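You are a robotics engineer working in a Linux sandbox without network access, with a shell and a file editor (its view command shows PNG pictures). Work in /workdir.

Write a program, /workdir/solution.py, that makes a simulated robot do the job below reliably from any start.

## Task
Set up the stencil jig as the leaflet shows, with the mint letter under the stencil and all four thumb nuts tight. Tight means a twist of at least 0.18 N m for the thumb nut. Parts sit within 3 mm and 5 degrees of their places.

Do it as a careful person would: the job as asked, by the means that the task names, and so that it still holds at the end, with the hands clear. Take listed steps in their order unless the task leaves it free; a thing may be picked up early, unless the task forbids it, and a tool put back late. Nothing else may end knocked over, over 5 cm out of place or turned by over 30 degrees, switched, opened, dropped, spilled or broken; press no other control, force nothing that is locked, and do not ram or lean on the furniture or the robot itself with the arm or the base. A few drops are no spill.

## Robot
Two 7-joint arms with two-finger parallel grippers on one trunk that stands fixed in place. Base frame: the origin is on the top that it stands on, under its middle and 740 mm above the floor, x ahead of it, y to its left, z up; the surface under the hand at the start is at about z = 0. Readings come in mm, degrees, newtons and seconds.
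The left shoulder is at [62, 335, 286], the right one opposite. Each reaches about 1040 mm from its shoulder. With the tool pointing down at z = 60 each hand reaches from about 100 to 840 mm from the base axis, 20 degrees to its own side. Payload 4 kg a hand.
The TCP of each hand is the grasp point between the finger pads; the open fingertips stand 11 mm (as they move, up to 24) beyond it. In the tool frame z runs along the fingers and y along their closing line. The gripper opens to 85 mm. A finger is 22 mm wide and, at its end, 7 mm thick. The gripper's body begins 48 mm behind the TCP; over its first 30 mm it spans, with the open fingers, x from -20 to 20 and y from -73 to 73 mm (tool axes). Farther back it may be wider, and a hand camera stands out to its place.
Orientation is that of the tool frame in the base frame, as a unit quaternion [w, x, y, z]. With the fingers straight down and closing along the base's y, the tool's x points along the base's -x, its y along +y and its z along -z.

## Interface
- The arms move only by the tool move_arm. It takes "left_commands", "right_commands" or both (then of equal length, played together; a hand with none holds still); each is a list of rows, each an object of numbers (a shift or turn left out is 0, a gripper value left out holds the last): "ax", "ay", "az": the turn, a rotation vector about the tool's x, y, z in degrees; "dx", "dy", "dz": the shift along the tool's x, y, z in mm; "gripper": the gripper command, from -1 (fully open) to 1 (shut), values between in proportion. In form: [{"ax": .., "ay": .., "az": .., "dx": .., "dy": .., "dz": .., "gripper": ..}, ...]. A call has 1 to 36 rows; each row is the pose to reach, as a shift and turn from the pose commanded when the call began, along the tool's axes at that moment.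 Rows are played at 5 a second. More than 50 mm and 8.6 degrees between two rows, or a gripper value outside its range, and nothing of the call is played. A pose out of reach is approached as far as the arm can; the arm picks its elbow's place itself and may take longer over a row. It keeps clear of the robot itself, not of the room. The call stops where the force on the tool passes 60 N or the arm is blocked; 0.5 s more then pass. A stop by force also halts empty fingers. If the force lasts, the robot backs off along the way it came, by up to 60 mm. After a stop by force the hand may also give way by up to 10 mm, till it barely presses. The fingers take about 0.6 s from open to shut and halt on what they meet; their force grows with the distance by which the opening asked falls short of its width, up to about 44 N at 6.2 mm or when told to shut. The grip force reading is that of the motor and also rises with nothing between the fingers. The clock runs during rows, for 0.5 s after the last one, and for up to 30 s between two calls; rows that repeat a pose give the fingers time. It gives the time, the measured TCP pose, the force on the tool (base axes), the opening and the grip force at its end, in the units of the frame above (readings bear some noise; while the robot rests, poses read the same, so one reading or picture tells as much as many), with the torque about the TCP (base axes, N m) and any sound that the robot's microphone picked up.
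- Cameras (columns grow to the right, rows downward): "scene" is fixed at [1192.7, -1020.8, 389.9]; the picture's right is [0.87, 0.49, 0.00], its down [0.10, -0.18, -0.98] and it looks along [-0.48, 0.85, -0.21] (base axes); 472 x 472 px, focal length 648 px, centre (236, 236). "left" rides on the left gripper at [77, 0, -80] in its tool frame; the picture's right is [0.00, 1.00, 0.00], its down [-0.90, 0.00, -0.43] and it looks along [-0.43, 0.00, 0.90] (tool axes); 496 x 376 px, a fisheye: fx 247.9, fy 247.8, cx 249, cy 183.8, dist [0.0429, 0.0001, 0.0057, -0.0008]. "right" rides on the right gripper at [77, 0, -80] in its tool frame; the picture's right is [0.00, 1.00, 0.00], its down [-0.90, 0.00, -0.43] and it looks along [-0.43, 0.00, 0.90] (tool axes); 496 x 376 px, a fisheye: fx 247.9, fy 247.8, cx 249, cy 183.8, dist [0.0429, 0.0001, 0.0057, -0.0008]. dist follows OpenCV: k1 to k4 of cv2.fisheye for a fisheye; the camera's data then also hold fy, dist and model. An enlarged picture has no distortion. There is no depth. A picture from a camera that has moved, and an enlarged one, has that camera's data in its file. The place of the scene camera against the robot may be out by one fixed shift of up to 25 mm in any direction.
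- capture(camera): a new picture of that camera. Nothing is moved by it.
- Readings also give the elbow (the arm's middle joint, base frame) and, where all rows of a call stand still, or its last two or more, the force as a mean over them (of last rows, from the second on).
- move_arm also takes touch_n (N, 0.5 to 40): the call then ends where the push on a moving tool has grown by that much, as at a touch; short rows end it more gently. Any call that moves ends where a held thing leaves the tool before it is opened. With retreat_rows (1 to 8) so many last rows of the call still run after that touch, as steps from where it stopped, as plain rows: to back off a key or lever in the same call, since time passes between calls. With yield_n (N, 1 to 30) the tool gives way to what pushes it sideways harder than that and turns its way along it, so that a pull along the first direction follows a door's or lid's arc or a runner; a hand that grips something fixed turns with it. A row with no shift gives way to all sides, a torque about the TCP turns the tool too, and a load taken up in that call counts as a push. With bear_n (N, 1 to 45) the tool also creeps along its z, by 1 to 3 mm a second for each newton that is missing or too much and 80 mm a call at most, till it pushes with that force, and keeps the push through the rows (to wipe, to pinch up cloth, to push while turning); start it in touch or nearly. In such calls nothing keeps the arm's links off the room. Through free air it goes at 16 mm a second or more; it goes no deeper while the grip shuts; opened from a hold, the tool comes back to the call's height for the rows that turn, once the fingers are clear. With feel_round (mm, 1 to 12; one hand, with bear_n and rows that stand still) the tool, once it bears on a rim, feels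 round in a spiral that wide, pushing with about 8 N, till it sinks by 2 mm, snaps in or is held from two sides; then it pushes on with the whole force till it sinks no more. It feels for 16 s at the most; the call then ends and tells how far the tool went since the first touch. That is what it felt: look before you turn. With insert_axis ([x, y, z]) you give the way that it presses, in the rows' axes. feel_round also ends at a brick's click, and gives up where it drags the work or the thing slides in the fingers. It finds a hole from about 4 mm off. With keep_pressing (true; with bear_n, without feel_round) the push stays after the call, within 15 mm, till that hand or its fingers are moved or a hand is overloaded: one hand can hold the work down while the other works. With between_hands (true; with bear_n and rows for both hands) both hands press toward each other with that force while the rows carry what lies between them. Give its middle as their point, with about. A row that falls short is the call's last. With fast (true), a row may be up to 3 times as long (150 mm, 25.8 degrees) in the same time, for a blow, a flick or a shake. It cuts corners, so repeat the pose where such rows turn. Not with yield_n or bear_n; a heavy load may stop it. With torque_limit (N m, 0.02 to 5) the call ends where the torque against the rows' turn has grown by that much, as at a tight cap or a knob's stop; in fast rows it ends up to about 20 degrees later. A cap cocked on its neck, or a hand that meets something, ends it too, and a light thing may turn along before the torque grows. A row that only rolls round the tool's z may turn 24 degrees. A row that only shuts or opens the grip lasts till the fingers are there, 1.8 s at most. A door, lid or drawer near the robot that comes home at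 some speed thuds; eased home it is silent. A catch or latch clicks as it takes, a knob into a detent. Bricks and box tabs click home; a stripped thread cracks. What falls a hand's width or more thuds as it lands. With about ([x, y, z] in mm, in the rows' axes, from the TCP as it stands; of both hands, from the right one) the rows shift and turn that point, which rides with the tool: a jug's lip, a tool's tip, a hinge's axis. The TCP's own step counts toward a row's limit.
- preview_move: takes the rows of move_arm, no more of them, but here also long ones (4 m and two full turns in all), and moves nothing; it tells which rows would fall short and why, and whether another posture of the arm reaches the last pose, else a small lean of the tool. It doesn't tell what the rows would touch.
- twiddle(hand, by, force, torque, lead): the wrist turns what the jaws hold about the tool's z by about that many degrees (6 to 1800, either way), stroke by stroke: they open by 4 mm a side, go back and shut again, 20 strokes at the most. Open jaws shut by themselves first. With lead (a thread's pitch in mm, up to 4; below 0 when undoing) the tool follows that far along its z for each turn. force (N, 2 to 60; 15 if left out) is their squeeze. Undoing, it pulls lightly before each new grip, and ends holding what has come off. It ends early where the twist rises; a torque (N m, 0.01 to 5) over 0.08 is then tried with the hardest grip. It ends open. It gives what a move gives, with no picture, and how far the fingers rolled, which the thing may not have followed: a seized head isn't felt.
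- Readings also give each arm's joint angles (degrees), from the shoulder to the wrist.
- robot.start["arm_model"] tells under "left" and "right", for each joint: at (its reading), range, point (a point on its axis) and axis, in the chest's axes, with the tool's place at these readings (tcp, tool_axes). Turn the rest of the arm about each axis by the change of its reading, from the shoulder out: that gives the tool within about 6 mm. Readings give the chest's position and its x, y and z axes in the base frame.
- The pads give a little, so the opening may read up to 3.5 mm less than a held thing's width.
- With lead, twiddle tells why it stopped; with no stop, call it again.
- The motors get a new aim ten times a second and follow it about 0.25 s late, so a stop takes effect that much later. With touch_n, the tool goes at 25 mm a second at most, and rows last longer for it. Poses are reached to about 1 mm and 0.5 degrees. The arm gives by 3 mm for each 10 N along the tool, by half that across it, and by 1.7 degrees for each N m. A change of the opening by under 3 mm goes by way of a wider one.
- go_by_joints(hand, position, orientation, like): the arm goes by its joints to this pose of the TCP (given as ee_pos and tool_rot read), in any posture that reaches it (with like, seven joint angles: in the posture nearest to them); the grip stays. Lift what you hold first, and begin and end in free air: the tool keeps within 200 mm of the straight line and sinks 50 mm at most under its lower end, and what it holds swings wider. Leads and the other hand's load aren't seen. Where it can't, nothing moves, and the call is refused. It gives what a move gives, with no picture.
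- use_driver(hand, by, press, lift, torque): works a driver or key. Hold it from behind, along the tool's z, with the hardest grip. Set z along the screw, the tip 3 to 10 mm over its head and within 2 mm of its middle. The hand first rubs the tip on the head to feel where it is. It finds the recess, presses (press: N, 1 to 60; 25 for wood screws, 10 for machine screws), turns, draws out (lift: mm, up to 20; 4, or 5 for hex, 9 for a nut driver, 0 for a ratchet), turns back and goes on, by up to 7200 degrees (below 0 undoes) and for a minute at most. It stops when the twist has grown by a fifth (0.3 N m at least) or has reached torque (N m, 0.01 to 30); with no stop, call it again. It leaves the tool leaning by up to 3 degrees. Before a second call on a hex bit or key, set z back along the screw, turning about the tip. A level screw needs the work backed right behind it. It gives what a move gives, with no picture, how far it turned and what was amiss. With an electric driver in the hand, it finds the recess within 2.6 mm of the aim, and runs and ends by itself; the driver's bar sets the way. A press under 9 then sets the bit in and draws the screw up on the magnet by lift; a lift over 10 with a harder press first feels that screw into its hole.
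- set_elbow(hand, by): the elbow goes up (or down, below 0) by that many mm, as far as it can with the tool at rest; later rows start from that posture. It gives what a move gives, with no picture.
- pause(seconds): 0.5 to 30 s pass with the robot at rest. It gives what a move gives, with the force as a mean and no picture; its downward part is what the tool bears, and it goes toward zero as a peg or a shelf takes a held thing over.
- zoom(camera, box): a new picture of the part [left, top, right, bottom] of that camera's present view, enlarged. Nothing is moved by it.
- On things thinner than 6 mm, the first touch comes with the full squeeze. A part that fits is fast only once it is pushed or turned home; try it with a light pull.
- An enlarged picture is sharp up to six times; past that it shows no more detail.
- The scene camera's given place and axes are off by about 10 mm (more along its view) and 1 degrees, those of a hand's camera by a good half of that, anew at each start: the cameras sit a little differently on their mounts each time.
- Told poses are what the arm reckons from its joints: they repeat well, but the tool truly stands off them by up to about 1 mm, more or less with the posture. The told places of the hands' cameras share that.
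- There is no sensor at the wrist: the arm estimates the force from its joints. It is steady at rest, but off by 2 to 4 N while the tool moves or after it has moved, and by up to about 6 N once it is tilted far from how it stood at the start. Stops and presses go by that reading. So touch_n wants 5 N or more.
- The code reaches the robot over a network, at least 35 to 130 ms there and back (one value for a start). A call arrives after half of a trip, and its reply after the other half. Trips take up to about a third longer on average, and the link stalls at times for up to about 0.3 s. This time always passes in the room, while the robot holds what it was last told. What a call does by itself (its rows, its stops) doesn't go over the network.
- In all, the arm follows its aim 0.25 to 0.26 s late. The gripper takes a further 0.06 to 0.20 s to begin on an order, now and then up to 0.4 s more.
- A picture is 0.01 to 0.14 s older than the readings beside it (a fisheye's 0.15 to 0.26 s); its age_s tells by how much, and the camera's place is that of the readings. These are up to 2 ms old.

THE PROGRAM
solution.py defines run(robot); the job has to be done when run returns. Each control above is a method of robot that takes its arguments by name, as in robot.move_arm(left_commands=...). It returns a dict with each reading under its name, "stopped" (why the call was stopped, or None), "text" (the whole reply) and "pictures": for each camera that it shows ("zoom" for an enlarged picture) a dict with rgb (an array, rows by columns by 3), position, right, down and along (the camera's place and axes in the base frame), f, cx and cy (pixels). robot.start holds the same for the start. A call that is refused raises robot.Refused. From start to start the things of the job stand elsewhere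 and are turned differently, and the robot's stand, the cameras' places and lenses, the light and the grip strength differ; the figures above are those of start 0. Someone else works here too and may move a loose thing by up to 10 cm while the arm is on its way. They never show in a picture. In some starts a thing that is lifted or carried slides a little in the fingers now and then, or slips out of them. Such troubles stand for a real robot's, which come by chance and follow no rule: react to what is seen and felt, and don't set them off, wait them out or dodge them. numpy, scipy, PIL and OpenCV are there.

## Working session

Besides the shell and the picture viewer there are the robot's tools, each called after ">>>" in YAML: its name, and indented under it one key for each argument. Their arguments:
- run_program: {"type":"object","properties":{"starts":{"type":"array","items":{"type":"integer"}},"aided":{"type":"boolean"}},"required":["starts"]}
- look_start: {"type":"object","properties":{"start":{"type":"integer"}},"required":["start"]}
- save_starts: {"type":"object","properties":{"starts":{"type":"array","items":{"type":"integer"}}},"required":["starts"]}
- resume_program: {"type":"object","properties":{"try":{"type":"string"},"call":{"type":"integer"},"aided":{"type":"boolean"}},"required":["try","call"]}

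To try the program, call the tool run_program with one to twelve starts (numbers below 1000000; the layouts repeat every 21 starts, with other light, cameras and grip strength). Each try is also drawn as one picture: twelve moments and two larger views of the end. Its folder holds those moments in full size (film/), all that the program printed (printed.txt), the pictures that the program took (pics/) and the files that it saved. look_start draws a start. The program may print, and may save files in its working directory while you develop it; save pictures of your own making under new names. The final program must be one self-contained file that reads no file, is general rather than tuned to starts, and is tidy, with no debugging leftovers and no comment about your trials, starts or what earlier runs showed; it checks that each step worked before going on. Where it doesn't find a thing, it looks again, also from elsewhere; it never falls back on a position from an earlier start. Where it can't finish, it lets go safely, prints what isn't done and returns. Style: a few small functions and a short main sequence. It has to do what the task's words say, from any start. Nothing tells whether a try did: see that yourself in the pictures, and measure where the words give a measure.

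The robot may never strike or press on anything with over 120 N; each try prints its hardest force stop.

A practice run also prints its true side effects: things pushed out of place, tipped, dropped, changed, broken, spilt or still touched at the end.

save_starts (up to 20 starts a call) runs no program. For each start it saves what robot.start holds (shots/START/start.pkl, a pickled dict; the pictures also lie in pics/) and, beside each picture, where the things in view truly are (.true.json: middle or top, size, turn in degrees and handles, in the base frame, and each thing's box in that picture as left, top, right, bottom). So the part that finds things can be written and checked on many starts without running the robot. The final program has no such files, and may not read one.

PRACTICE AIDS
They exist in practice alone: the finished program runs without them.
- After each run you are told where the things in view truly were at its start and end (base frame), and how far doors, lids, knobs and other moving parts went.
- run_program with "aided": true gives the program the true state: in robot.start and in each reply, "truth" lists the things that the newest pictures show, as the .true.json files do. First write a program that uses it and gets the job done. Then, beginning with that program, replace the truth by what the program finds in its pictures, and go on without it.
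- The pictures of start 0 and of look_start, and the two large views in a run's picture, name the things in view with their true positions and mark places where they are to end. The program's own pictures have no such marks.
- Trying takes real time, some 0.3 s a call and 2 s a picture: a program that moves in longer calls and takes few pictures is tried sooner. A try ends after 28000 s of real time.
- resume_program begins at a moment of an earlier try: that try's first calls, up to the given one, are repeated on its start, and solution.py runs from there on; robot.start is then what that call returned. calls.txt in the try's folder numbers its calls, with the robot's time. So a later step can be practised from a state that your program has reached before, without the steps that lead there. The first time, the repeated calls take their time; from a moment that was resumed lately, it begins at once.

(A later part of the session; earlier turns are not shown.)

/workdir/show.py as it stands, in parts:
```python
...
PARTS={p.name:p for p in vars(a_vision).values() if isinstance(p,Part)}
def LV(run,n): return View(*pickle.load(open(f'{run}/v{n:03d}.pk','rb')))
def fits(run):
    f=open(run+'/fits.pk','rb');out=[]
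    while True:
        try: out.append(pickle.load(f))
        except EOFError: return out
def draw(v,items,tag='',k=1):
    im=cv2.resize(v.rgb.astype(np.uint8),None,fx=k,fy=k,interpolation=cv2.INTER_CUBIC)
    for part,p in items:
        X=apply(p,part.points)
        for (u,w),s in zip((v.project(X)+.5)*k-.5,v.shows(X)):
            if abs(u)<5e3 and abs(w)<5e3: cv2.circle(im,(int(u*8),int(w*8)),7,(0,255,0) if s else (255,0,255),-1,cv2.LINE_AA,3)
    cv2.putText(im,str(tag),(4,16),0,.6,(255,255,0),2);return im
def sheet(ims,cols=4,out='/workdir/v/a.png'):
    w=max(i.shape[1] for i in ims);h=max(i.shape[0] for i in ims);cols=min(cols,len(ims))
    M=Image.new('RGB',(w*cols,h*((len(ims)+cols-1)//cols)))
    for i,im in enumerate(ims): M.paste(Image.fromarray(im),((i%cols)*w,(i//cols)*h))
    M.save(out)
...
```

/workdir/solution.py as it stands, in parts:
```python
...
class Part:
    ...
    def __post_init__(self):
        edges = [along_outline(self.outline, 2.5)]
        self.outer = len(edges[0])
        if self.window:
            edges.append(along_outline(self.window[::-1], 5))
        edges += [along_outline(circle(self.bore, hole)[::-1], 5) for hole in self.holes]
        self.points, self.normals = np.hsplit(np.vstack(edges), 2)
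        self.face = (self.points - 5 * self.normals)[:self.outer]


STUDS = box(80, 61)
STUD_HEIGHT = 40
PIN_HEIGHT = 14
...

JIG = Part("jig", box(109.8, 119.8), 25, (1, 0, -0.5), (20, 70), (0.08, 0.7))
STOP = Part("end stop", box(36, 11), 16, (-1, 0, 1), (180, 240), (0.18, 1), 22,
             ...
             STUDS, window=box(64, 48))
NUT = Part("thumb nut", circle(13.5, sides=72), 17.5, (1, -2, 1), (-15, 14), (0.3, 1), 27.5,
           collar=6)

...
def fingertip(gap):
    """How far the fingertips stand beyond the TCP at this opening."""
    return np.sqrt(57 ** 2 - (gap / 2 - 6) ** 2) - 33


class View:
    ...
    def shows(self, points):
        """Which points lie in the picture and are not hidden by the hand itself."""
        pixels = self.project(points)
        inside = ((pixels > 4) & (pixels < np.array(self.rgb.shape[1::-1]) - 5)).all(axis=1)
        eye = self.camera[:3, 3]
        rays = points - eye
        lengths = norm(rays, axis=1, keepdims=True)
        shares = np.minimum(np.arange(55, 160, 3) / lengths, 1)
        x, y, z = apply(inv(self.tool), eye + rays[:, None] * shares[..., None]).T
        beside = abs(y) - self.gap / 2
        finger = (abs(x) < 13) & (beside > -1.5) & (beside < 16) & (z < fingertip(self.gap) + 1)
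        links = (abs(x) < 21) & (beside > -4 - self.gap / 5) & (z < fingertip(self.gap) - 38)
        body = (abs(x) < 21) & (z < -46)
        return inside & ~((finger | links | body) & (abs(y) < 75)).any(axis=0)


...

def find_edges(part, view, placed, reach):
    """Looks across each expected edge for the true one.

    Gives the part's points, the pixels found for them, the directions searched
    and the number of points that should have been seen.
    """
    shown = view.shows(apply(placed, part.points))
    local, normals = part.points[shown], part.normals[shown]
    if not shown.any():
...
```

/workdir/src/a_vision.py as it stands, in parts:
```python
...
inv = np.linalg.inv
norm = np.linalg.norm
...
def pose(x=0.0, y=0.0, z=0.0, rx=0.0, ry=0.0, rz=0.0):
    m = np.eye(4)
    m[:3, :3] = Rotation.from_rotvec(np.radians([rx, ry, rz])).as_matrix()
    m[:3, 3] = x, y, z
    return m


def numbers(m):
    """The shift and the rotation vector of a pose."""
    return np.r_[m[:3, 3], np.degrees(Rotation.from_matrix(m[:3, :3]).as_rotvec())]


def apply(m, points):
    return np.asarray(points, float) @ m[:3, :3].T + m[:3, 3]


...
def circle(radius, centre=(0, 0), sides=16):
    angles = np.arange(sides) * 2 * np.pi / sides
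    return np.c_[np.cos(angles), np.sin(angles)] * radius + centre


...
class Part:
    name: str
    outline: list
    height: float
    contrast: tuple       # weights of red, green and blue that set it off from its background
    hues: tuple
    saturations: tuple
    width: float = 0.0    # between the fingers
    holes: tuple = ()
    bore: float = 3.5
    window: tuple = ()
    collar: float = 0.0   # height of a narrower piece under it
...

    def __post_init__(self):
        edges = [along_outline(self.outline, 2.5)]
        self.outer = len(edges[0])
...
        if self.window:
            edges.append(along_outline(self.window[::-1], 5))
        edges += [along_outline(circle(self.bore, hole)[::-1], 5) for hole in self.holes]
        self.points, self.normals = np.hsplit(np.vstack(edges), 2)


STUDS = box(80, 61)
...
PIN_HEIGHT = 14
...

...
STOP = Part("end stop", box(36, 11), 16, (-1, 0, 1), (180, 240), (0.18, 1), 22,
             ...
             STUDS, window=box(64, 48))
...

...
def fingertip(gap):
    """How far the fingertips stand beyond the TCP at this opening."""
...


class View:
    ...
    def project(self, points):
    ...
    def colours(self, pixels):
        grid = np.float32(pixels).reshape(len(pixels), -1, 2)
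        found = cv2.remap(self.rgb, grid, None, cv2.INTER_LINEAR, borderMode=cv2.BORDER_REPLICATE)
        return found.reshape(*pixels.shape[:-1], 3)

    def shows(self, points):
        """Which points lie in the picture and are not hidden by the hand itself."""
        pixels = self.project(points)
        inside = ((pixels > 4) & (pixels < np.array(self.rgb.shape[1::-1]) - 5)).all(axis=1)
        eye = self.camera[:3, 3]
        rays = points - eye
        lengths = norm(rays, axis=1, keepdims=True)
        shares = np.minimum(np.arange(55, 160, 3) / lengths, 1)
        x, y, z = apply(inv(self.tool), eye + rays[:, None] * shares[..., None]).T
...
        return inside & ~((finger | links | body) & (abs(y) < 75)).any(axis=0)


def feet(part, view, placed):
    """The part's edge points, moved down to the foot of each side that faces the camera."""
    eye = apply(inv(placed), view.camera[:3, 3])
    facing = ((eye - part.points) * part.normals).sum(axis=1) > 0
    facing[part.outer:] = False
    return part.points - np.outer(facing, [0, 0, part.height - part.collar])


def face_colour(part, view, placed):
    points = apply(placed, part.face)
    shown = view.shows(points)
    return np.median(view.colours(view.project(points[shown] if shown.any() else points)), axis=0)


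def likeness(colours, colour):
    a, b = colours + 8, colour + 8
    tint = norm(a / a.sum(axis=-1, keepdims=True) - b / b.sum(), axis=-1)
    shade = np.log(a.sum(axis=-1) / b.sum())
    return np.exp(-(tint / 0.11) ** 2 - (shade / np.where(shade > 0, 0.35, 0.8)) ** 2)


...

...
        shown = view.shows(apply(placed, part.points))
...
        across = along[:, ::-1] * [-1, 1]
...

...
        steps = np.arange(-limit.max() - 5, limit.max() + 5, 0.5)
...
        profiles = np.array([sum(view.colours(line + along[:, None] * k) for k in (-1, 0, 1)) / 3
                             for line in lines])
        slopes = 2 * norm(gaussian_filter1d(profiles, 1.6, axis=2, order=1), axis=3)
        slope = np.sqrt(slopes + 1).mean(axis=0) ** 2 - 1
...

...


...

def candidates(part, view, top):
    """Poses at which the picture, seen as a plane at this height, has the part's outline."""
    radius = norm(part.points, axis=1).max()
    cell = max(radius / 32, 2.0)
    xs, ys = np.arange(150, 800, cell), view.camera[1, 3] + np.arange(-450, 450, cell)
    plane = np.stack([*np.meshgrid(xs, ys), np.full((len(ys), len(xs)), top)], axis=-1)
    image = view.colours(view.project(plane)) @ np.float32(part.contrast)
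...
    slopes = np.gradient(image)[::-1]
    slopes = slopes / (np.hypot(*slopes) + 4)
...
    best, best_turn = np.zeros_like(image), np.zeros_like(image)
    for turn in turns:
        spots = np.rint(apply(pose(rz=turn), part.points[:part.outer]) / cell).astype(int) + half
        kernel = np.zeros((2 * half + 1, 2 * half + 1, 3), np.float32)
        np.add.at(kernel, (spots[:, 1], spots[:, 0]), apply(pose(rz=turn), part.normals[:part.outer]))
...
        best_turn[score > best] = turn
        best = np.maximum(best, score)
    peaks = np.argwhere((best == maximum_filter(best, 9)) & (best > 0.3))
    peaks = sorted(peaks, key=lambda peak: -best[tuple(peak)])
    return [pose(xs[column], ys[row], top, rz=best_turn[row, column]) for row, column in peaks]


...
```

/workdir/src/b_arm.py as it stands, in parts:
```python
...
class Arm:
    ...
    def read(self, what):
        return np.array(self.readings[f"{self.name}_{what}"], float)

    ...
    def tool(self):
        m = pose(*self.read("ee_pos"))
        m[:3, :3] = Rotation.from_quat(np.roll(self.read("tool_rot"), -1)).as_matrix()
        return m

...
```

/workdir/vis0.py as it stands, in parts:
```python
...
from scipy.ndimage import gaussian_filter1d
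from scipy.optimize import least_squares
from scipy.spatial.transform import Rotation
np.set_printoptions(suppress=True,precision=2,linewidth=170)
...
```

```bash
cd /workdir; python - <<'E'
s=open('src/a_vision.py').read()
a=s.index('def find_edges');b=s.index('def candidates')
s=s[:a]+'''class Edges:
    """The likely true edges on lines across a part's expected edges in one view."""

    def __init__(self, part, view, placed, reach):
        shown = view.shows(apply(placed, part.points))
        shown[0] |= not shown.any()
        self.view, self.points = view, part.points[shown]
        normals = part.normals[shown]
        self.pixels, ahead, outward, foot = (
            view.project(apply(placed, points))
            for points in (self.points, self.points + np.cross(normals, [0, 0, 0.1]),
                           self.points + normals, feet(part, view, placed)[shown]))
        along = (ahead - self.pixels) / norm(ahead - self.pixels, axis=1, keepdims=True)
        across = along[:, ::-1] * [-1, 1]
        scale = ((outward - self.pixels) * across).sum(axis=1)
        self.across, self.scale = across * np.sign(scale)[:, None], abs(scale)

        limit = np.clip(self.scale * reach, 3, 120)[:, None]
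        steps = np.arange(-limit.max() - 5, limit.max() + 5, 0.5)
        lines = [start[:, None] + self.across[:, None] * steps[:, None]
                 for start in (self.pixels, foot)]
        profiles = np.array([sum(view.colours(line + along[:, None] * k) for k in (-1, 0, 1)) / 3
                             for line in lines])
        slopes = 2 * norm(gaussian_filter1d(profiles, 1.6, axis=2, order=1), axis=3)
        slope = np.sqrt(slopes + 1).mean(axis=0) ** 2 - 1
        before, after = np.roll(slope, 1, axis=1), np.roll(slope, -1, axis=1)
        alike = likeness(profiles, face_colour(part, view, placed))
        merit = (slope >= before) * (slope > after) * (abs(steps) <= limit) * slope / (slope + 6)
        merit *= np.roll(alike[0], 5, axis=1) * (1 - 0.6 * np.roll(alike[1], -5, axis=1))
        offset = steps + (0.25 * (before - after) / (before - 2 * slope + after - 1e-6)).clip(-1, 1)
        best = np.argsort(-merit, axis=1)[:, :4]
        self.offsets = np.take_along_axis(offset, best, axis=1)
        self.merits = np.take_along_axis(merit * (merit > 0.12), best, axis=1)

    def shift(self, placed):
        """How far the expected edges move along their lines with the part at this pose."""
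        pixels = self.view.project(apply(placed, self.points))
        return ((pixels - self.pixels) * self.across).sum(axis=1)


def best_values(trials, slopes, offsets, merits, widths):
    """Draws each trial to the edges near it; gives the best one and the edges that agree."""
    for width in widths:
        misses = (offsets - (trials @ slopes.T)[..., None]) / width[:, None]
        nearness = merits * np.exp(-0.5 * misses ** 2)
        chosen = nearness.argmax(axis=2)
        targets = offsets[np.arange(len(offsets)), chosen]
        weighted = slopes.T * (nearness.max(axis=2) / np.maximum(width, 2) ** 2)[:, None]
        normal = weighted @ slopes + np.eye(trials.shape[1])
        trials = np.linalg.solve(normal, weighted @ targets[..., None])[..., 0]
    best = np.argmax(nearness.max(axis=2).sum(axis=1) - 0.5 * (trials ** 2).sum(axis=1))
    return trials[best], ((abs(misses[best]) < 1.5) & (merits > 0)).any(axis=1)


LYING = (6, 6, 0, 0, 0, 4)
FREE = (6, 6, 6, 2, 2, 4)


def fit(part, views, guess, leeway=LYING, reach=8.0, mount_leeway=(0,) * 6):
    """Fits the part's edges to the views; gives its pose and the share of edges that agree.

    With a mount_leeway, the views' common mount is corrected as well.
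    """
    leeway = np.r_[leeway, mount_leeway] * ((np.arange(12) != 5) | (part is not NUT))
    units = np.diag(leeway)[leeway > 0]
    mount = views[0].mount

    def unpack(values):
        change = values @ units
        for view in views:
            view.mount = mount @ pose(*change[6:])
        return guess @ pose(*change[:6])

    values = np.zeros(len(units))
    scatter = np.random.default_rng(0).normal(size=(80, len(units))) * np.linspace(0, 1, 80)[:, None]
    for distance, tries, narrowing in ((reach, 80, (0.4, 0.3, 0.2, 0.12, 0.08, 0.05)),
                                       (2, 1, (0.4, 0.3, 0.2, 0.1)), (1.2, 1, (0, 0, 0))):
        edges = [Edges(part, view, unpack(values), distance) for view in views]
        slopes = np.array([np.concatenate([edge.shift(unpack(values + step)) for edge in edges])
                           for step in np.eye(len(units)) / 100]).T * 100
        offsets = np.vstack([edge.offsets for edge in edges]) + (slopes @ values)[:, None]
        merits = np.vstack([edge.merits for edge in edges])
        scale = np.concatenate([edge.scale for edge in edges])
        widths = [np.maximum(scale * max(distance * share, part.roughness), 1) for share in narrowing]
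        values, agreeing = best_values(values + scatter[:tries], slopes, offsets, merits, widths)
    return unpack(values), agreeing.sum() / max(len(agreeing), 0.3 * len(part.points))


'''+s[b:]
s=s.replace("from scipy.optimize import least_squares\n","")
s=s.replace('''    collar: float = 0.0   # height of a narrower piece under it
''','''    collar: float = 0.0   # height of a narrower piece under it
    chamfer: float = 0.0
    roughness: float = 0.2
''')
s=s.replace('''        self.outer = len(edges[0])
''','''        self.outer = len(edges[0])
        self.face = edges[0][:, :3] - 5 * edges[0][:, 3:]
        if self.chamfer:
            edges.append(edges[0] - self.chamfer * np.pad(edges[0][:, 3:], ((0, 0), (0, 3))))
            edges[0][:, 2] = -self.chamfer
''').replace("        self.face = (self.points - 5 * self.normals)[:self.outer]\n","")
s=s.replace('circle(13.5, sides=72), 17.5','circle(13.5, sides=60), 19').replace("collar=6)","collar=6, chamfer=1.6, roughness=0.5)")
s=s.replace("119.8), 25,","119.8), 26,").replace("STUD_HEIGHT = 40","STUD_HEIGHT = 39")
s=s.replace("** 2) - 33","** 2) - 32.7")
a=s.index("        beside = abs(y)");b=s.index("        body = ")
s=s[:a]+'''        beside, tip = abs(y) - self.gap / 2, fingertip(self.gap)
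        spread = 5 + (self.gap / 2 - 6) * np.clip((z + 77) / 50, 0, 1)
        finger = (abs(x) < 11.5) & (beside > 1) & (beside < 14) & (z < tip)
        links = (abs(x) < 20) & (abs(y) > spread) & (z < tip - 38)
'''+s[b:]
s=s.replace("body = (abs(x) < 21) & (z < -46)","body = (abs(x) < 20) & (z < -48)")
open('src/a_vision.py','w').write(s)
E
cat > t3.py <<'E'
from show import *
import time
run='runs/006_start1';ims=[]
t=time.time()
for name,ns,g,p,a,k in fits(run):
    P=PARTS[name];V=[LV(run,n) for n in ns]
    if name=='thumb nut':
        if ns[0]<166: g=pose(605.3,-105.5,19)
        else: g=V[0].tool@pose(rx=180)@pose(-.6,0,-7.7)
    if len(ns)==2 or name=='thumb nut' and ns[0]<163:
        lw=(6,1,4,1,5,1)
        q,s=fit(P,V,g,lw,10)
        e=[]
        for d in([5,0,-3,0,6,0],[-6,0,-2,0,-5,0],[0,0,-6,0,0,0]):
            q2,s2=fit(P,V,q@pose(*d),lw,10);e.append(np.abs(numbers(inv(q)@q2)).max())
        print(name,ns,numbers(pose(rx=180)@inv(V[0].tool)@q),round(s,2),np.array(e))
        if ns[-1] in(83,105,148,165,169,161,40,154): ims.append(draw(V[-1],[(P,q)],ns[-1]))
print(time.time()-t);sheet(ims)
E
export OMP_NUM_THREADS=1 OPENBLAS_NUM_THREADS=1; python t3.py
```

```text
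end stop [35, 36] [ -0.    -1.47 -11.58   0.06  -0.1    0.98] 0.93 [0.07 0.06 0.07]
end stop [39, 40] [  0.08  -1.25 -11.43   0.14  -0.29   0.8 ] 0.92 [0.11 0.11 0.11]
end stop [45, 46] [  0.17  -1.47 -11.47   0.21  -0.34   0.75] 0.93 [0.03 0.01 0.06]
end stop [56, 57] [  0.24  -1.48 -11.09  -0.14  -0.41   1.16] 0.94 [0.06 0.06 0.05]
end stop [60, 61] [  0.35  -1.51 -10.79   0.09  -0.47   0.82] 0.89 [0.05 0.05 0.06]
end stop [66, 67] [  0.15  -1.49 -10.89   0.22  -0.55   0.76] 0.92 [0.04 0.03 0.05]
letter [78, 79] [-0.06  0.06 -9.18 -0.22  0.13  0.01] 0.95 [0.78 0.01 0.01]
letter [82, 83] [ 0.08  0.34 -8.58 -0.04  0.14 -0.02] 0.95 [2.68 0.03 0.03]
letter [88, 89] [ 1.1   0.   -8.79 -0.13  8.98  0.08] 0.97 [0.02 0.03 0.03]
side rail [100, 101] [ 9.42 -0.44 -9.75 -0.26 -0.31  0.14] 0.93 [0.07 0.05 0.09]
side rail [104, 105] [ 9.93 -0.55 -9.64 -0.3  -0.11  0.19] 0.94 [0.66 0.74 0.57]
side rail [110, 111] [ 9.04 -0.26 -9.83 -0.32 -0.11  0.1 ] 0.84 [0.13 0.05 0.13]
side rail [121, 122] [ 9.35 -0.73 -9.77 -0.08  0.09  0.18] 0.95 [0.06 0.1  0.08]
side rail [125, 126] [ 9.25 -0.46 -9.44 -0.05  0.04  0.16] 0.93 [0.32 0.58 0.06]
side rail [131, 132] [  8.83  -0.6  -10.12  -0.16  -0.23   0.24] 0.85 [0.5  0.61 0.87]
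stencil frame [143, 144] [  0.72  62.13 -14.27   0.16   0.21  -0.04] 0.99 [0.02 0.01 0.02]
stencil frame [147, 148] [  0.8   62.04 -14.48   0.02   0.1   -0.13] 0.99 [0.01 0.03 0.02]
stencil frame [153, 154] [  1.38  61.8  -13.15   0.95   5.35   0.2 ] 0.97 [0.1  0.08 0.11]
thumb nut [159] [  0.81   1.11 -99.84   0.22  -1.79  -0.  ] 0.87 [3.   2.59 2.13]
thumb nut [161] [  0.54  -0.51 -32.02  -0.17  -1.99   0.46] 0.83 [1.54 6.54 1.44]
thumb nut [164, 165] [-2.03  0.25 -9.79  0.38 -0.22  0.11] 0.85 [0.46 0.27 0.61]
thumb nut [168, 169] [-2.84  0.32 -9.72  0.41 -0.33  0.  ] 0.84 [0.43 0.23 0.44]
thumb nut [174, 175] [-2.71 -0.14 -9.78  0.45 -0.4   0.  ] 0.83 [0.49 0.25 0.41]
7.243150234222412
```

View /workdir/v/a.png

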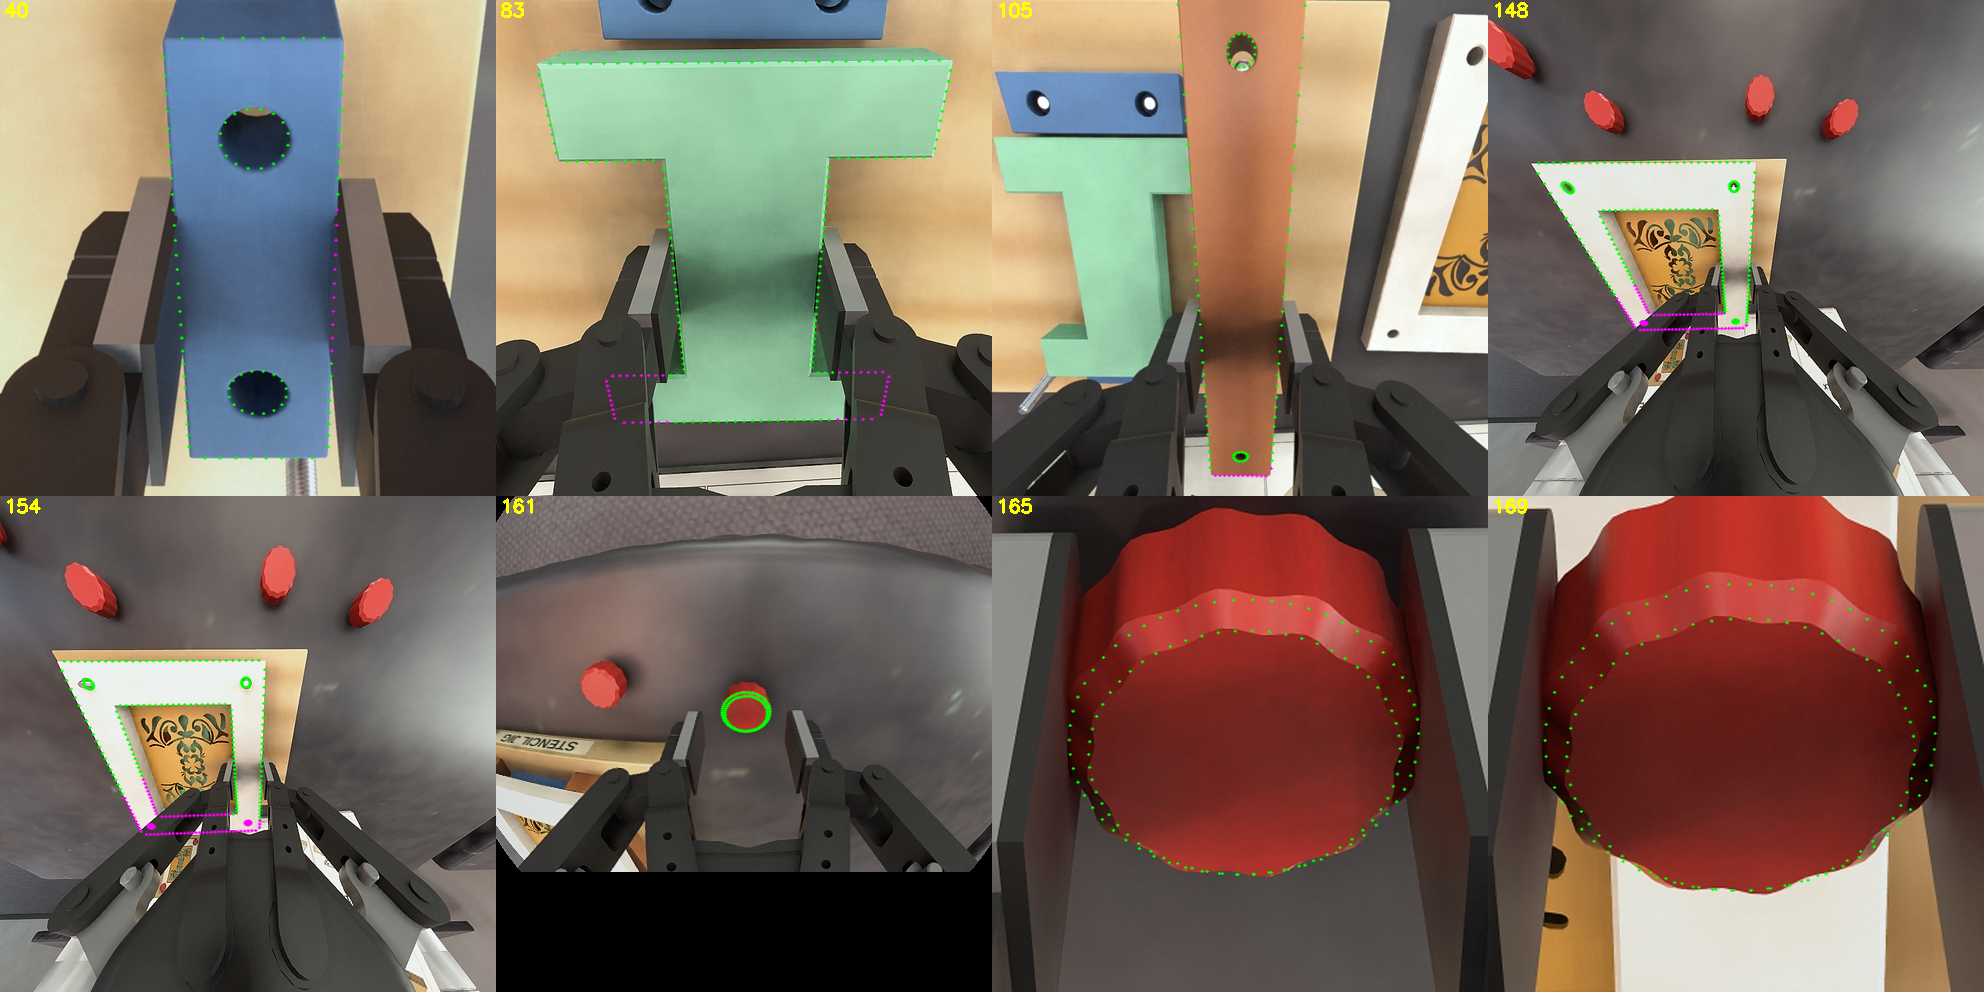

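```bash
cd /workdir && ls && cat src/a_vision.py
```

```text
base.py
col.py
m1.py
m2.py
mont.py
pics
runs
shots
show.py
solution.py
src
start0
t1.py
t2.py
t3.py
v
vis0.py
"""Sets up the stencil jig: end stops, letter, side rails, stencil frame, thumb nuts.

Lengths are in mm, angles in degrees, poses are 4 x 4 matrices in the base frame.
A part's own frame lies in the middle of its top face, with x along its long side.
"""
from dataclasses import dataclass

import cv2
import numpy as np
from scipy.ndimage import gaussian_filter1d, maximum_filter
from scipy.spatial.transform import Rotation

inv = np.linalg.inv
norm = np.linalg.norm


class Failure(Exception):
    """A step that could not be done."""


# ---------------------------------------------------------------- poses

def pose(x=0.0, y=0.0, z=0.0, rx=0.0, ry=0.0, rz=0.0):
    m = np.eye(4)
    m[:3, :3] = Rotation.from_rotvec(np.radians([rx, ry, rz])).as_matrix()
    m[:3, 3] = x, y, z
    return m


def numbers(m):
    """The shift and the rotation vector of a pose."""
    return np.r_[m[:3, 3], np.degrees(Rotation.from_matrix(m[:3, :3]).as_rotvec())]


def apply(m, points):
    return np.asarray(points, float) @ m[:3, :3].T + m[:3, 3]


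def heading(m):
    return np.degrees(np.arctan2(m[1, 0], m[0, 0]))


def at_height(m, z):
    return pose(z=z - m[2, 3]) @ m


def pointing_down(x, y, z, turn=0.0):
    """A tool pose; with no turn the hand's camera is on the side away from the robot."""
    return pose(x, y, z, rz=turn) @ pose(rx=180)


# ---------------------------------------------------------------- the parts

def box(x, y):
    return [(x, y), (-x, y), (-x, -y), (x, -y)]


def circle(radius, centre=(0, 0), sides=16):
    angles = np.arange(sides) * 2 * np.pi / sides
    return np.c_[np.cos(angles), np.sin(angles)] * radius + centre


def along_outline(corners, spacing):
    """Points on a closed outline, each followed by its outward normal."""
    corners = np.array(corners, float)
    rows = []
    for a, b in zip(corners, np.roll(corners, -1, axis=0)):
        length = norm(b - a)
        count = int(np.clip(length / spacing, 1, 30))
        for share in (np.arange(count) + 1) / (count + 1):
            rows.append([*(a + (b - a) * share), 0, (b - a)[1] / length, (a - b)[0] / length, 0])
    return np.array(rows)


@dataclass(eq=False)
class Part:
    name: str
    outline: list
    height: float
    contrast: tuple       # weights of red, green and blue that set it off from its background
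    hues: tuple
    saturations: tuple
    width: float = 0.0    # between the fingers
    holes: tuple = ()
    bore: float = 3.5
    window: tuple = ()
    collar: float = 0.0   # height of a narrower piece under it
    chamfer: float = 0.0
    roughness: float = 0.2

    def __post_init__(self):
        edges = [along_outline(self.outline, 2.5)]
        self.outer = len(edges[0])
        self.face = edges[0][:, :3] - 5 * edges[0][:, 3:]
        if self.chamfer:
            edges.append(edges[0] - self.chamfer * np.pad(edges[0][:, 3:], ((0, 0), (0, 3))))
            edges[0][:, 2] = -self.chamfer
        if self.window:
            edges.append(along_outline(self.window[::-1], 5))
        edges += [along_outline(circle(self.bore, hole)[::-1], 5) for hole in self.holes]
        self.points, self.normals = np.hsplit(np.vstack(edges), 2)


STUDS = box(80, 61)
STUD_HEIGHT = 39
PIN_HEIGHT = 14
HALF_LETTER = [(60, -45), (60, 45), (37, 45), (37, 20), (-37, 20), (-37, 45)]

JIG = Part("jig", box(109.8, 119.8), 26, (1, 0, -0.5), (20, 70), (0.08, 0.7))
STOP = Part("end stop", box(36, 11), 16, (-1, 0, 1), (180, 240), (0.18, 1), 22,
            ((22, 0), (-22, 0)), 4.5)
LETTER = Part("letter", HALF_LETTER + [(-x, -y) for x, y in HALF_LETTER], 18,
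              (-1, 2, -0.7), (95, 185), (0.06, 1), 40)
RAIL = Part("side rail", box(95, 15), 18, (1, 0, -1), (8, 45), (0.3, 1), 30, ((80, 0), (-80, 0)))
FRAME = Part("stencil frame", box(95, 76), 13, (0, 0, 1), (-60, 300), (0, 0.25), 28,
             STUDS, window=box(64, 48))
NUT = Part("thumb nut", circle(13.5, sides=60), 19, (1, -2, 1), (-15, 14), (0.3, 1), 27.5,
           collar=6, chamfer=1.6, roughness=0.5)


# ---------------------------------------------------------------- seeing

def fingertip(gap):
    """How far the fingertips stand beyond the TCP at this opening."""
    return np.sqrt(57 ** 2 - (gap / 2 - 6) ** 2) - 32.7


class View:
    """A picture from a hand's camera; mount is the correction to that camera's told pose."""

    def __init__(self, picture, tool, gap, mount):
        self.picture, self.tool, self.gap, self.mount = picture, tool, gap, mount
        self.rgb = np.asarray(picture["rgb"], np.float32)
        axes = np.c_[picture["right"], picture["down"], picture["along"]]
        self.told = pose(*picture["position"])
        self.told[:3, :3] = Rotation.from_matrix(axes).as_matrix()

    @property
    def camera(self):
        return self.told @ self.mount

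    def project(self, points):
        lens = self.picture
        local = apply(inv(self.camera), points)
        if "dist" in lens:
            radius = norm(local[..., :2], axis=-1) + 1e-9
            angle = np.arctan2(radius, local[..., 2])
            scale = angle * np.polyval([*lens["dist"][::-1], 1], angle ** 2) / radius
        else:
            scale = 1 / np.maximum(local[..., 2], 1)
        focal = [lens["f"], lens.get("fy", lens["f"])]
        return local[..., :2] * scale[..., None] * focal + [lens["cx"] - 0.5, lens["cy"] - 0.5]

    def colours(self, pixels):
        grid = np.float32(pixels).reshape(len(pixels), -1, 2)
        found = cv2.remap(self.rgb, grid, None, cv2.INTER_LINEAR, borderMode=cv2.BORDER_REPLICATE)
        return found.reshape(*pixels.shape[:-1], 3)

    def shows(self, points):
        """Which points lie in the picture and are not hidden by the hand itself."""
        pixels = self.project(points)
        inside = ((pixels > 4) & (pixels < np.array(self.rgb.shape[1::-1]) - 5)).all(axis=1)
        eye = self.camera[:3, 3]
        rays = points - eye
        lengths = norm(rays, axis=1, keepdims=True)
        shares = np.minimum(np.arange(55, 160, 3) / lengths, 1)
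        x, y, z = apply(inv(self.tool), eye + rays[:, None] * shares[..., None]).T
        beside, tip = abs(y) - self.gap / 2, fingertip(self.gap)
        spread = 5 + (self.gap / 2 - 6) * np.clip((z + 77) / 50, 0, 1)
        finger = (abs(x) < 11.5) & (beside > 1) & (beside < 14) & (z < tip)
        links = (abs(x) < 20) & (abs(y) > spread) & (z < tip - 38)
        body = (abs(x) < 20) & (z < -48)
        return inside & ~((finger | links | body) & (abs(y) < 75)).any(axis=0)


def feet(part, view, placed):
    """The part's edge points, moved down to the foot of each side that faces the camera."""
    eye = apply(inv(placed), view.camera[:3, 3])
    facing = ((eye - part.points) * part.normals).sum(axis=1) > 0
    facing[part.outer:] = False
    return part.points - np.outer(facing, [0, 0, part.height - part.collar])


def face_colour(part, view, placed):
    points = apply(placed, part.face)
    shown = view.shows(points)
    return np.median(view.colours(view.project(points[shown] if shown.any() else points)), axis=0)


def likeness(colours, colour):
    a, b = colours + 8, colour + 8
    tint = norm(a / a.sum(axis=-1, keepdims=True) - b / b.sum(), axis=-1)
    shade = np.log(a.sum(axis=-1) / b.sum())
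    return np.exp(-(tint / 0.11) ** 2 - (shade / np.where(shade > 0, 0.35, 0.8)) ** 2)


class Edges:
    """The likely true edges on lines across a part's expected edges in one view."""

    def __init__(self, part, view, placed, reach):
        shown = view.shows(apply(placed, part.points))
        shown[0] |= not shown.any()
        self.view, self.points = view, part.points[shown]
        normals = part.normals[shown]
        self.pixels, ahead, outward, foot = (
            view.project(apply(placed, points))
            for points in (self.points, self.points + np.cross(normals, [0, 0, 0.1]),
                           self.points + normals, feet(part, view, placed)[shown]))
        along = (ahead - self.pixels) / norm(ahead - self.pixels, axis=1, keepdims=True)
        across = along[:, ::-1] * [-1, 1]
        scale = ((outward - self.pixels) * across).sum(axis=1)
        self.across, self.scale = across * np.sign(scale)[:, None], abs(scale)

        limit = np.clip(self.scale * reach, 3, 120)[:, None]
        steps = np.arange(-limit.max() - 5, limit.max() + 5, 0.5)
        lines = [start[:, None] + self.across[:, None] * steps[:, None]
                 for start in (self.pixels, foot)]
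        profiles = np.array([sum(view.colours(line + along[:, None] * k) for k in (-1, 0, 1)) / 3
                             for line in lines])
        slopes = 2 * norm(gaussian_filter1d(profiles, 1.6, axis=2, order=1), axis=3)
        slope = np.sqrt(slopes + 1).mean(axis=0) ** 2 - 1
        before, after = np.roll(slope, 1, axis=1), np.roll(slope, -1, axis=1)
        alike = likeness(profiles, face_colour(part, view, placed))
        merit = (slope >= before) * (slope > after) * (abs(steps) <= limit) * slope / (slope + 6)
        merit *= np.roll(alike[0], 5, axis=1) * (1 - 0.6 * np.roll(alike[1], -5, axis=1))
        offset = steps + (0.25 * (before - after) / (before - 2 * slope + after - 1e-6)).clip(-1, 1)
        best = np.argsort(-merit, axis=1)[:, :4]
        self.offsets = np.take_along_axis(offset, best, axis=1)
        self.merits = np.take_along_axis(merit * (merit > 0.12), best, axis=1)

    def shift(self, placed):
        """How far the expected edges move along their lines with the part at this pose."""
        pixels = self.view.project(apply(placed, self.points))
        return ((pixels - self.pixels) * self.across).sum(axis=1)


def best_values(trials, slopes, offsets, merits, widths):
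    """Draws each trial to the edges near it; gives the best one and the edges that agree."""
    for width in widths:
        misses = (offsets - (trials @ slopes.T)[..., None]) / width[:, None]
        nearness = merits * np.exp(-0.5 * misses ** 2)
        chosen = nearness.argmax(axis=2)
        targets = offsets[np.arange(len(offsets)), chosen]
        weighted = slopes.T * (nearness.max(axis=2) / np.maximum(width, 2) ** 2)[:, None]
        normal = weighted @ slopes + np.eye(trials.shape[1])
        trials = np.linalg.solve(normal, weighted @ targets[..., None])[..., 0]
    best = np.argmax(nearness.max(axis=2).sum(axis=1) - 0.5 * (trials ** 2).sum(axis=1))
    return trials[best], ((abs(misses[best]) < 1.5) & (merits > 0)).any(axis=1)


LYING = (6, 6, 0, 0, 0, 4)
FREE = (6, 6, 6, 2, 2, 4)


def fit(part, views, guess, leeway=LYING, reach=8.0, mount_leeway=(0,) * 6):
    """Fits the part's edges to the views; gives its pose and the share of edges that agree.

    With a mount_leeway, the views' common mount is corrected as well.
    """
    leeway = np.r_[leeway, mount_leeway] * ((np.arange(12) != 5) | (part is not NUT))
    units = np.diag(leeway)[leeway > 0]
    mount = views[0].mount

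    def unpack(values):
        change = values @ units
        for view in views:
            view.mount = mount @ pose(*change[6:])
        return guess @ pose(*change[:6])

    values = np.zeros(len(units))
    scatter = np.random.default_rng(0).normal(size=(80, len(units))) * np.linspace(0, 1, 80)[:, None]
    for distance, tries, narrowing in ((reach, 80, (0.4, 0.3, 0.2, 0.12, 0.08, 0.05)),
                                       (2, 1, (0.4, 0.3, 0.2, 0.1)), (1.2, 1, (0, 0, 0))):
        edges = [Edges(part, view, unpack(values), distance) for view in views]
        slopes = np.array([np.concatenate([edge.shift(unpack(values + step)) for edge in edges])
                           for step in np.eye(len(units)) / 100]).T * 100
        offsets = np.vstack([edge.offsets for edge in edges]) + (slopes @ values)[:, None]
        merits = np.vstack([edge.merits for edge in edges])
        scale = np.concatenate([edge.scale for edge in edges])
        widths = [np.maximum(scale * max(distance * share, part.roughness), 1) for share in narrowing]
        values, agreeing = best_values(values + scatter[:tries], slopes, offsets, merits, widths)
    return unpack(values), agreeing.sum() / max(len(agreeing), 0.3 * len(part.points))


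def candidates(part, view, top):
    """Poses at which the picture, seen as a plane at this height, has the part's outline."""
    radius = norm(part.points, axis=1).max()
    cell = max(radius / 32, 2.0)
    xs, ys = np.arange(150, 800, cell), view.camera[1, 3] + np.arange(-450, 450, cell)
    plane = np.stack([*np.meshgrid(xs, ys), np.full((len(ys), len(xs)), top)], axis=-1)
    image = view.colours(view.project(plane)) @ np.float32(part.contrast)
    image = cv2.GaussianBlur(image, (0, 0), 1.0)
    slopes = np.gradient(image)[::-1]
    slopes = slopes / (np.hypot(*slopes) + 4)
    half = int(radius / cell) + 2
    turns = [0] if part is NUT else np.arange(-90, 90, 90 / half)
    best, best_turn = np.zeros_like(image), np.zeros_like(image)
    for turn in turns:
        spots = np.rint(apply(pose(rz=turn), part.points[:part.outer]) / cell).astype(int) + half
        kernel = np.zeros((2 * half + 1, 2 * half + 1, 3), np.float32)
        np.add.at(kernel, (spots[:, 1], spots[:, 0]), apply(pose(rz=turn), part.normals[:part.outer]))
        score = -sum(cv2.filter2D(slopes[k], -1, kernel[..., k]) for k in (0, 1)) / part.outer
        best_turn[score > best] = turn
        best = np.maximum(best, score)
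    peaks = np.argwhere((best == maximum_filter(best, 9)) & (best > 0.3))
    peaks = sorted(peaks, key=lambda peak: -best[tuple(peak)])
    return [pose(xs[column], ys[row], top, rz=best_turn[row, column]) for row, column in peaks]


def has_its_colours(part, view, placed):
    colour = face_colour(part, view, placed)
    hue, saturation, value = cv2.cvtColor(np.float32([[colour / 255]]), cv2.COLOR_RGB2HSV)[0, 0]
    return (part.hues[0] <= (hue + 60) % 360 - 60 <= part.hues[1] and value > 0.25
            and part.saturations[0] <= saturation <= part.saturations[1])


def has_its_holes(part, view, placed):
    if part.window or not part.holes:
        return True
    centres = apply(placed, [(*hole, 0) for hole in part.holes])
    inside = view.colours(view.project(centres))[view.shows(centres)]
    return (inside.sum(axis=1) < 0.8 * face_colour(part, view, placed).sum()).all()


def on_paper(part, view, placed):
    """Whether it is a drawing on the leaflet: all round it is pale, as the table never is."""
    ring = apply(placed, (part.points + 7 * part.normals)[:part.outer])
    paleness = view.colours(view.project(ring)).min(axis=1)
    return np.median(paleness) > 0.8 * face_colour(part, view, placed).max()


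def overlaps(part, placed, point, margin=0.0):
    local = apply(inv(placed), point)
    return cv2.pointPolygonTest(np.float32(part.outline), tuple(local[:2]), True) > -margin


def detect(part, view, floor=0.0, leeway=LYING, reach=6.0):
    """All such parts that lie flat at this height in the view, the surest first."""
    found = []
    likely = [guess for guess in candidates(part, view, floor + part.height)[:60]
              if has_its_colours(part, view, guess) and (floor or not on_paper(part, view, guess))]
    for guess in likely[:12]:
        if any(overlaps(part, other, guess[:3, 3]) for other in found):
            continue
        placed, support = fit(part, [view], guess, leeway, reach)
        shown = view.shows(apply(placed, part.points)).mean()
        if support > 0.8 and shown > 0.7 and has_its_holes(part, view, placed):
            found.append(placed)
    return found
```

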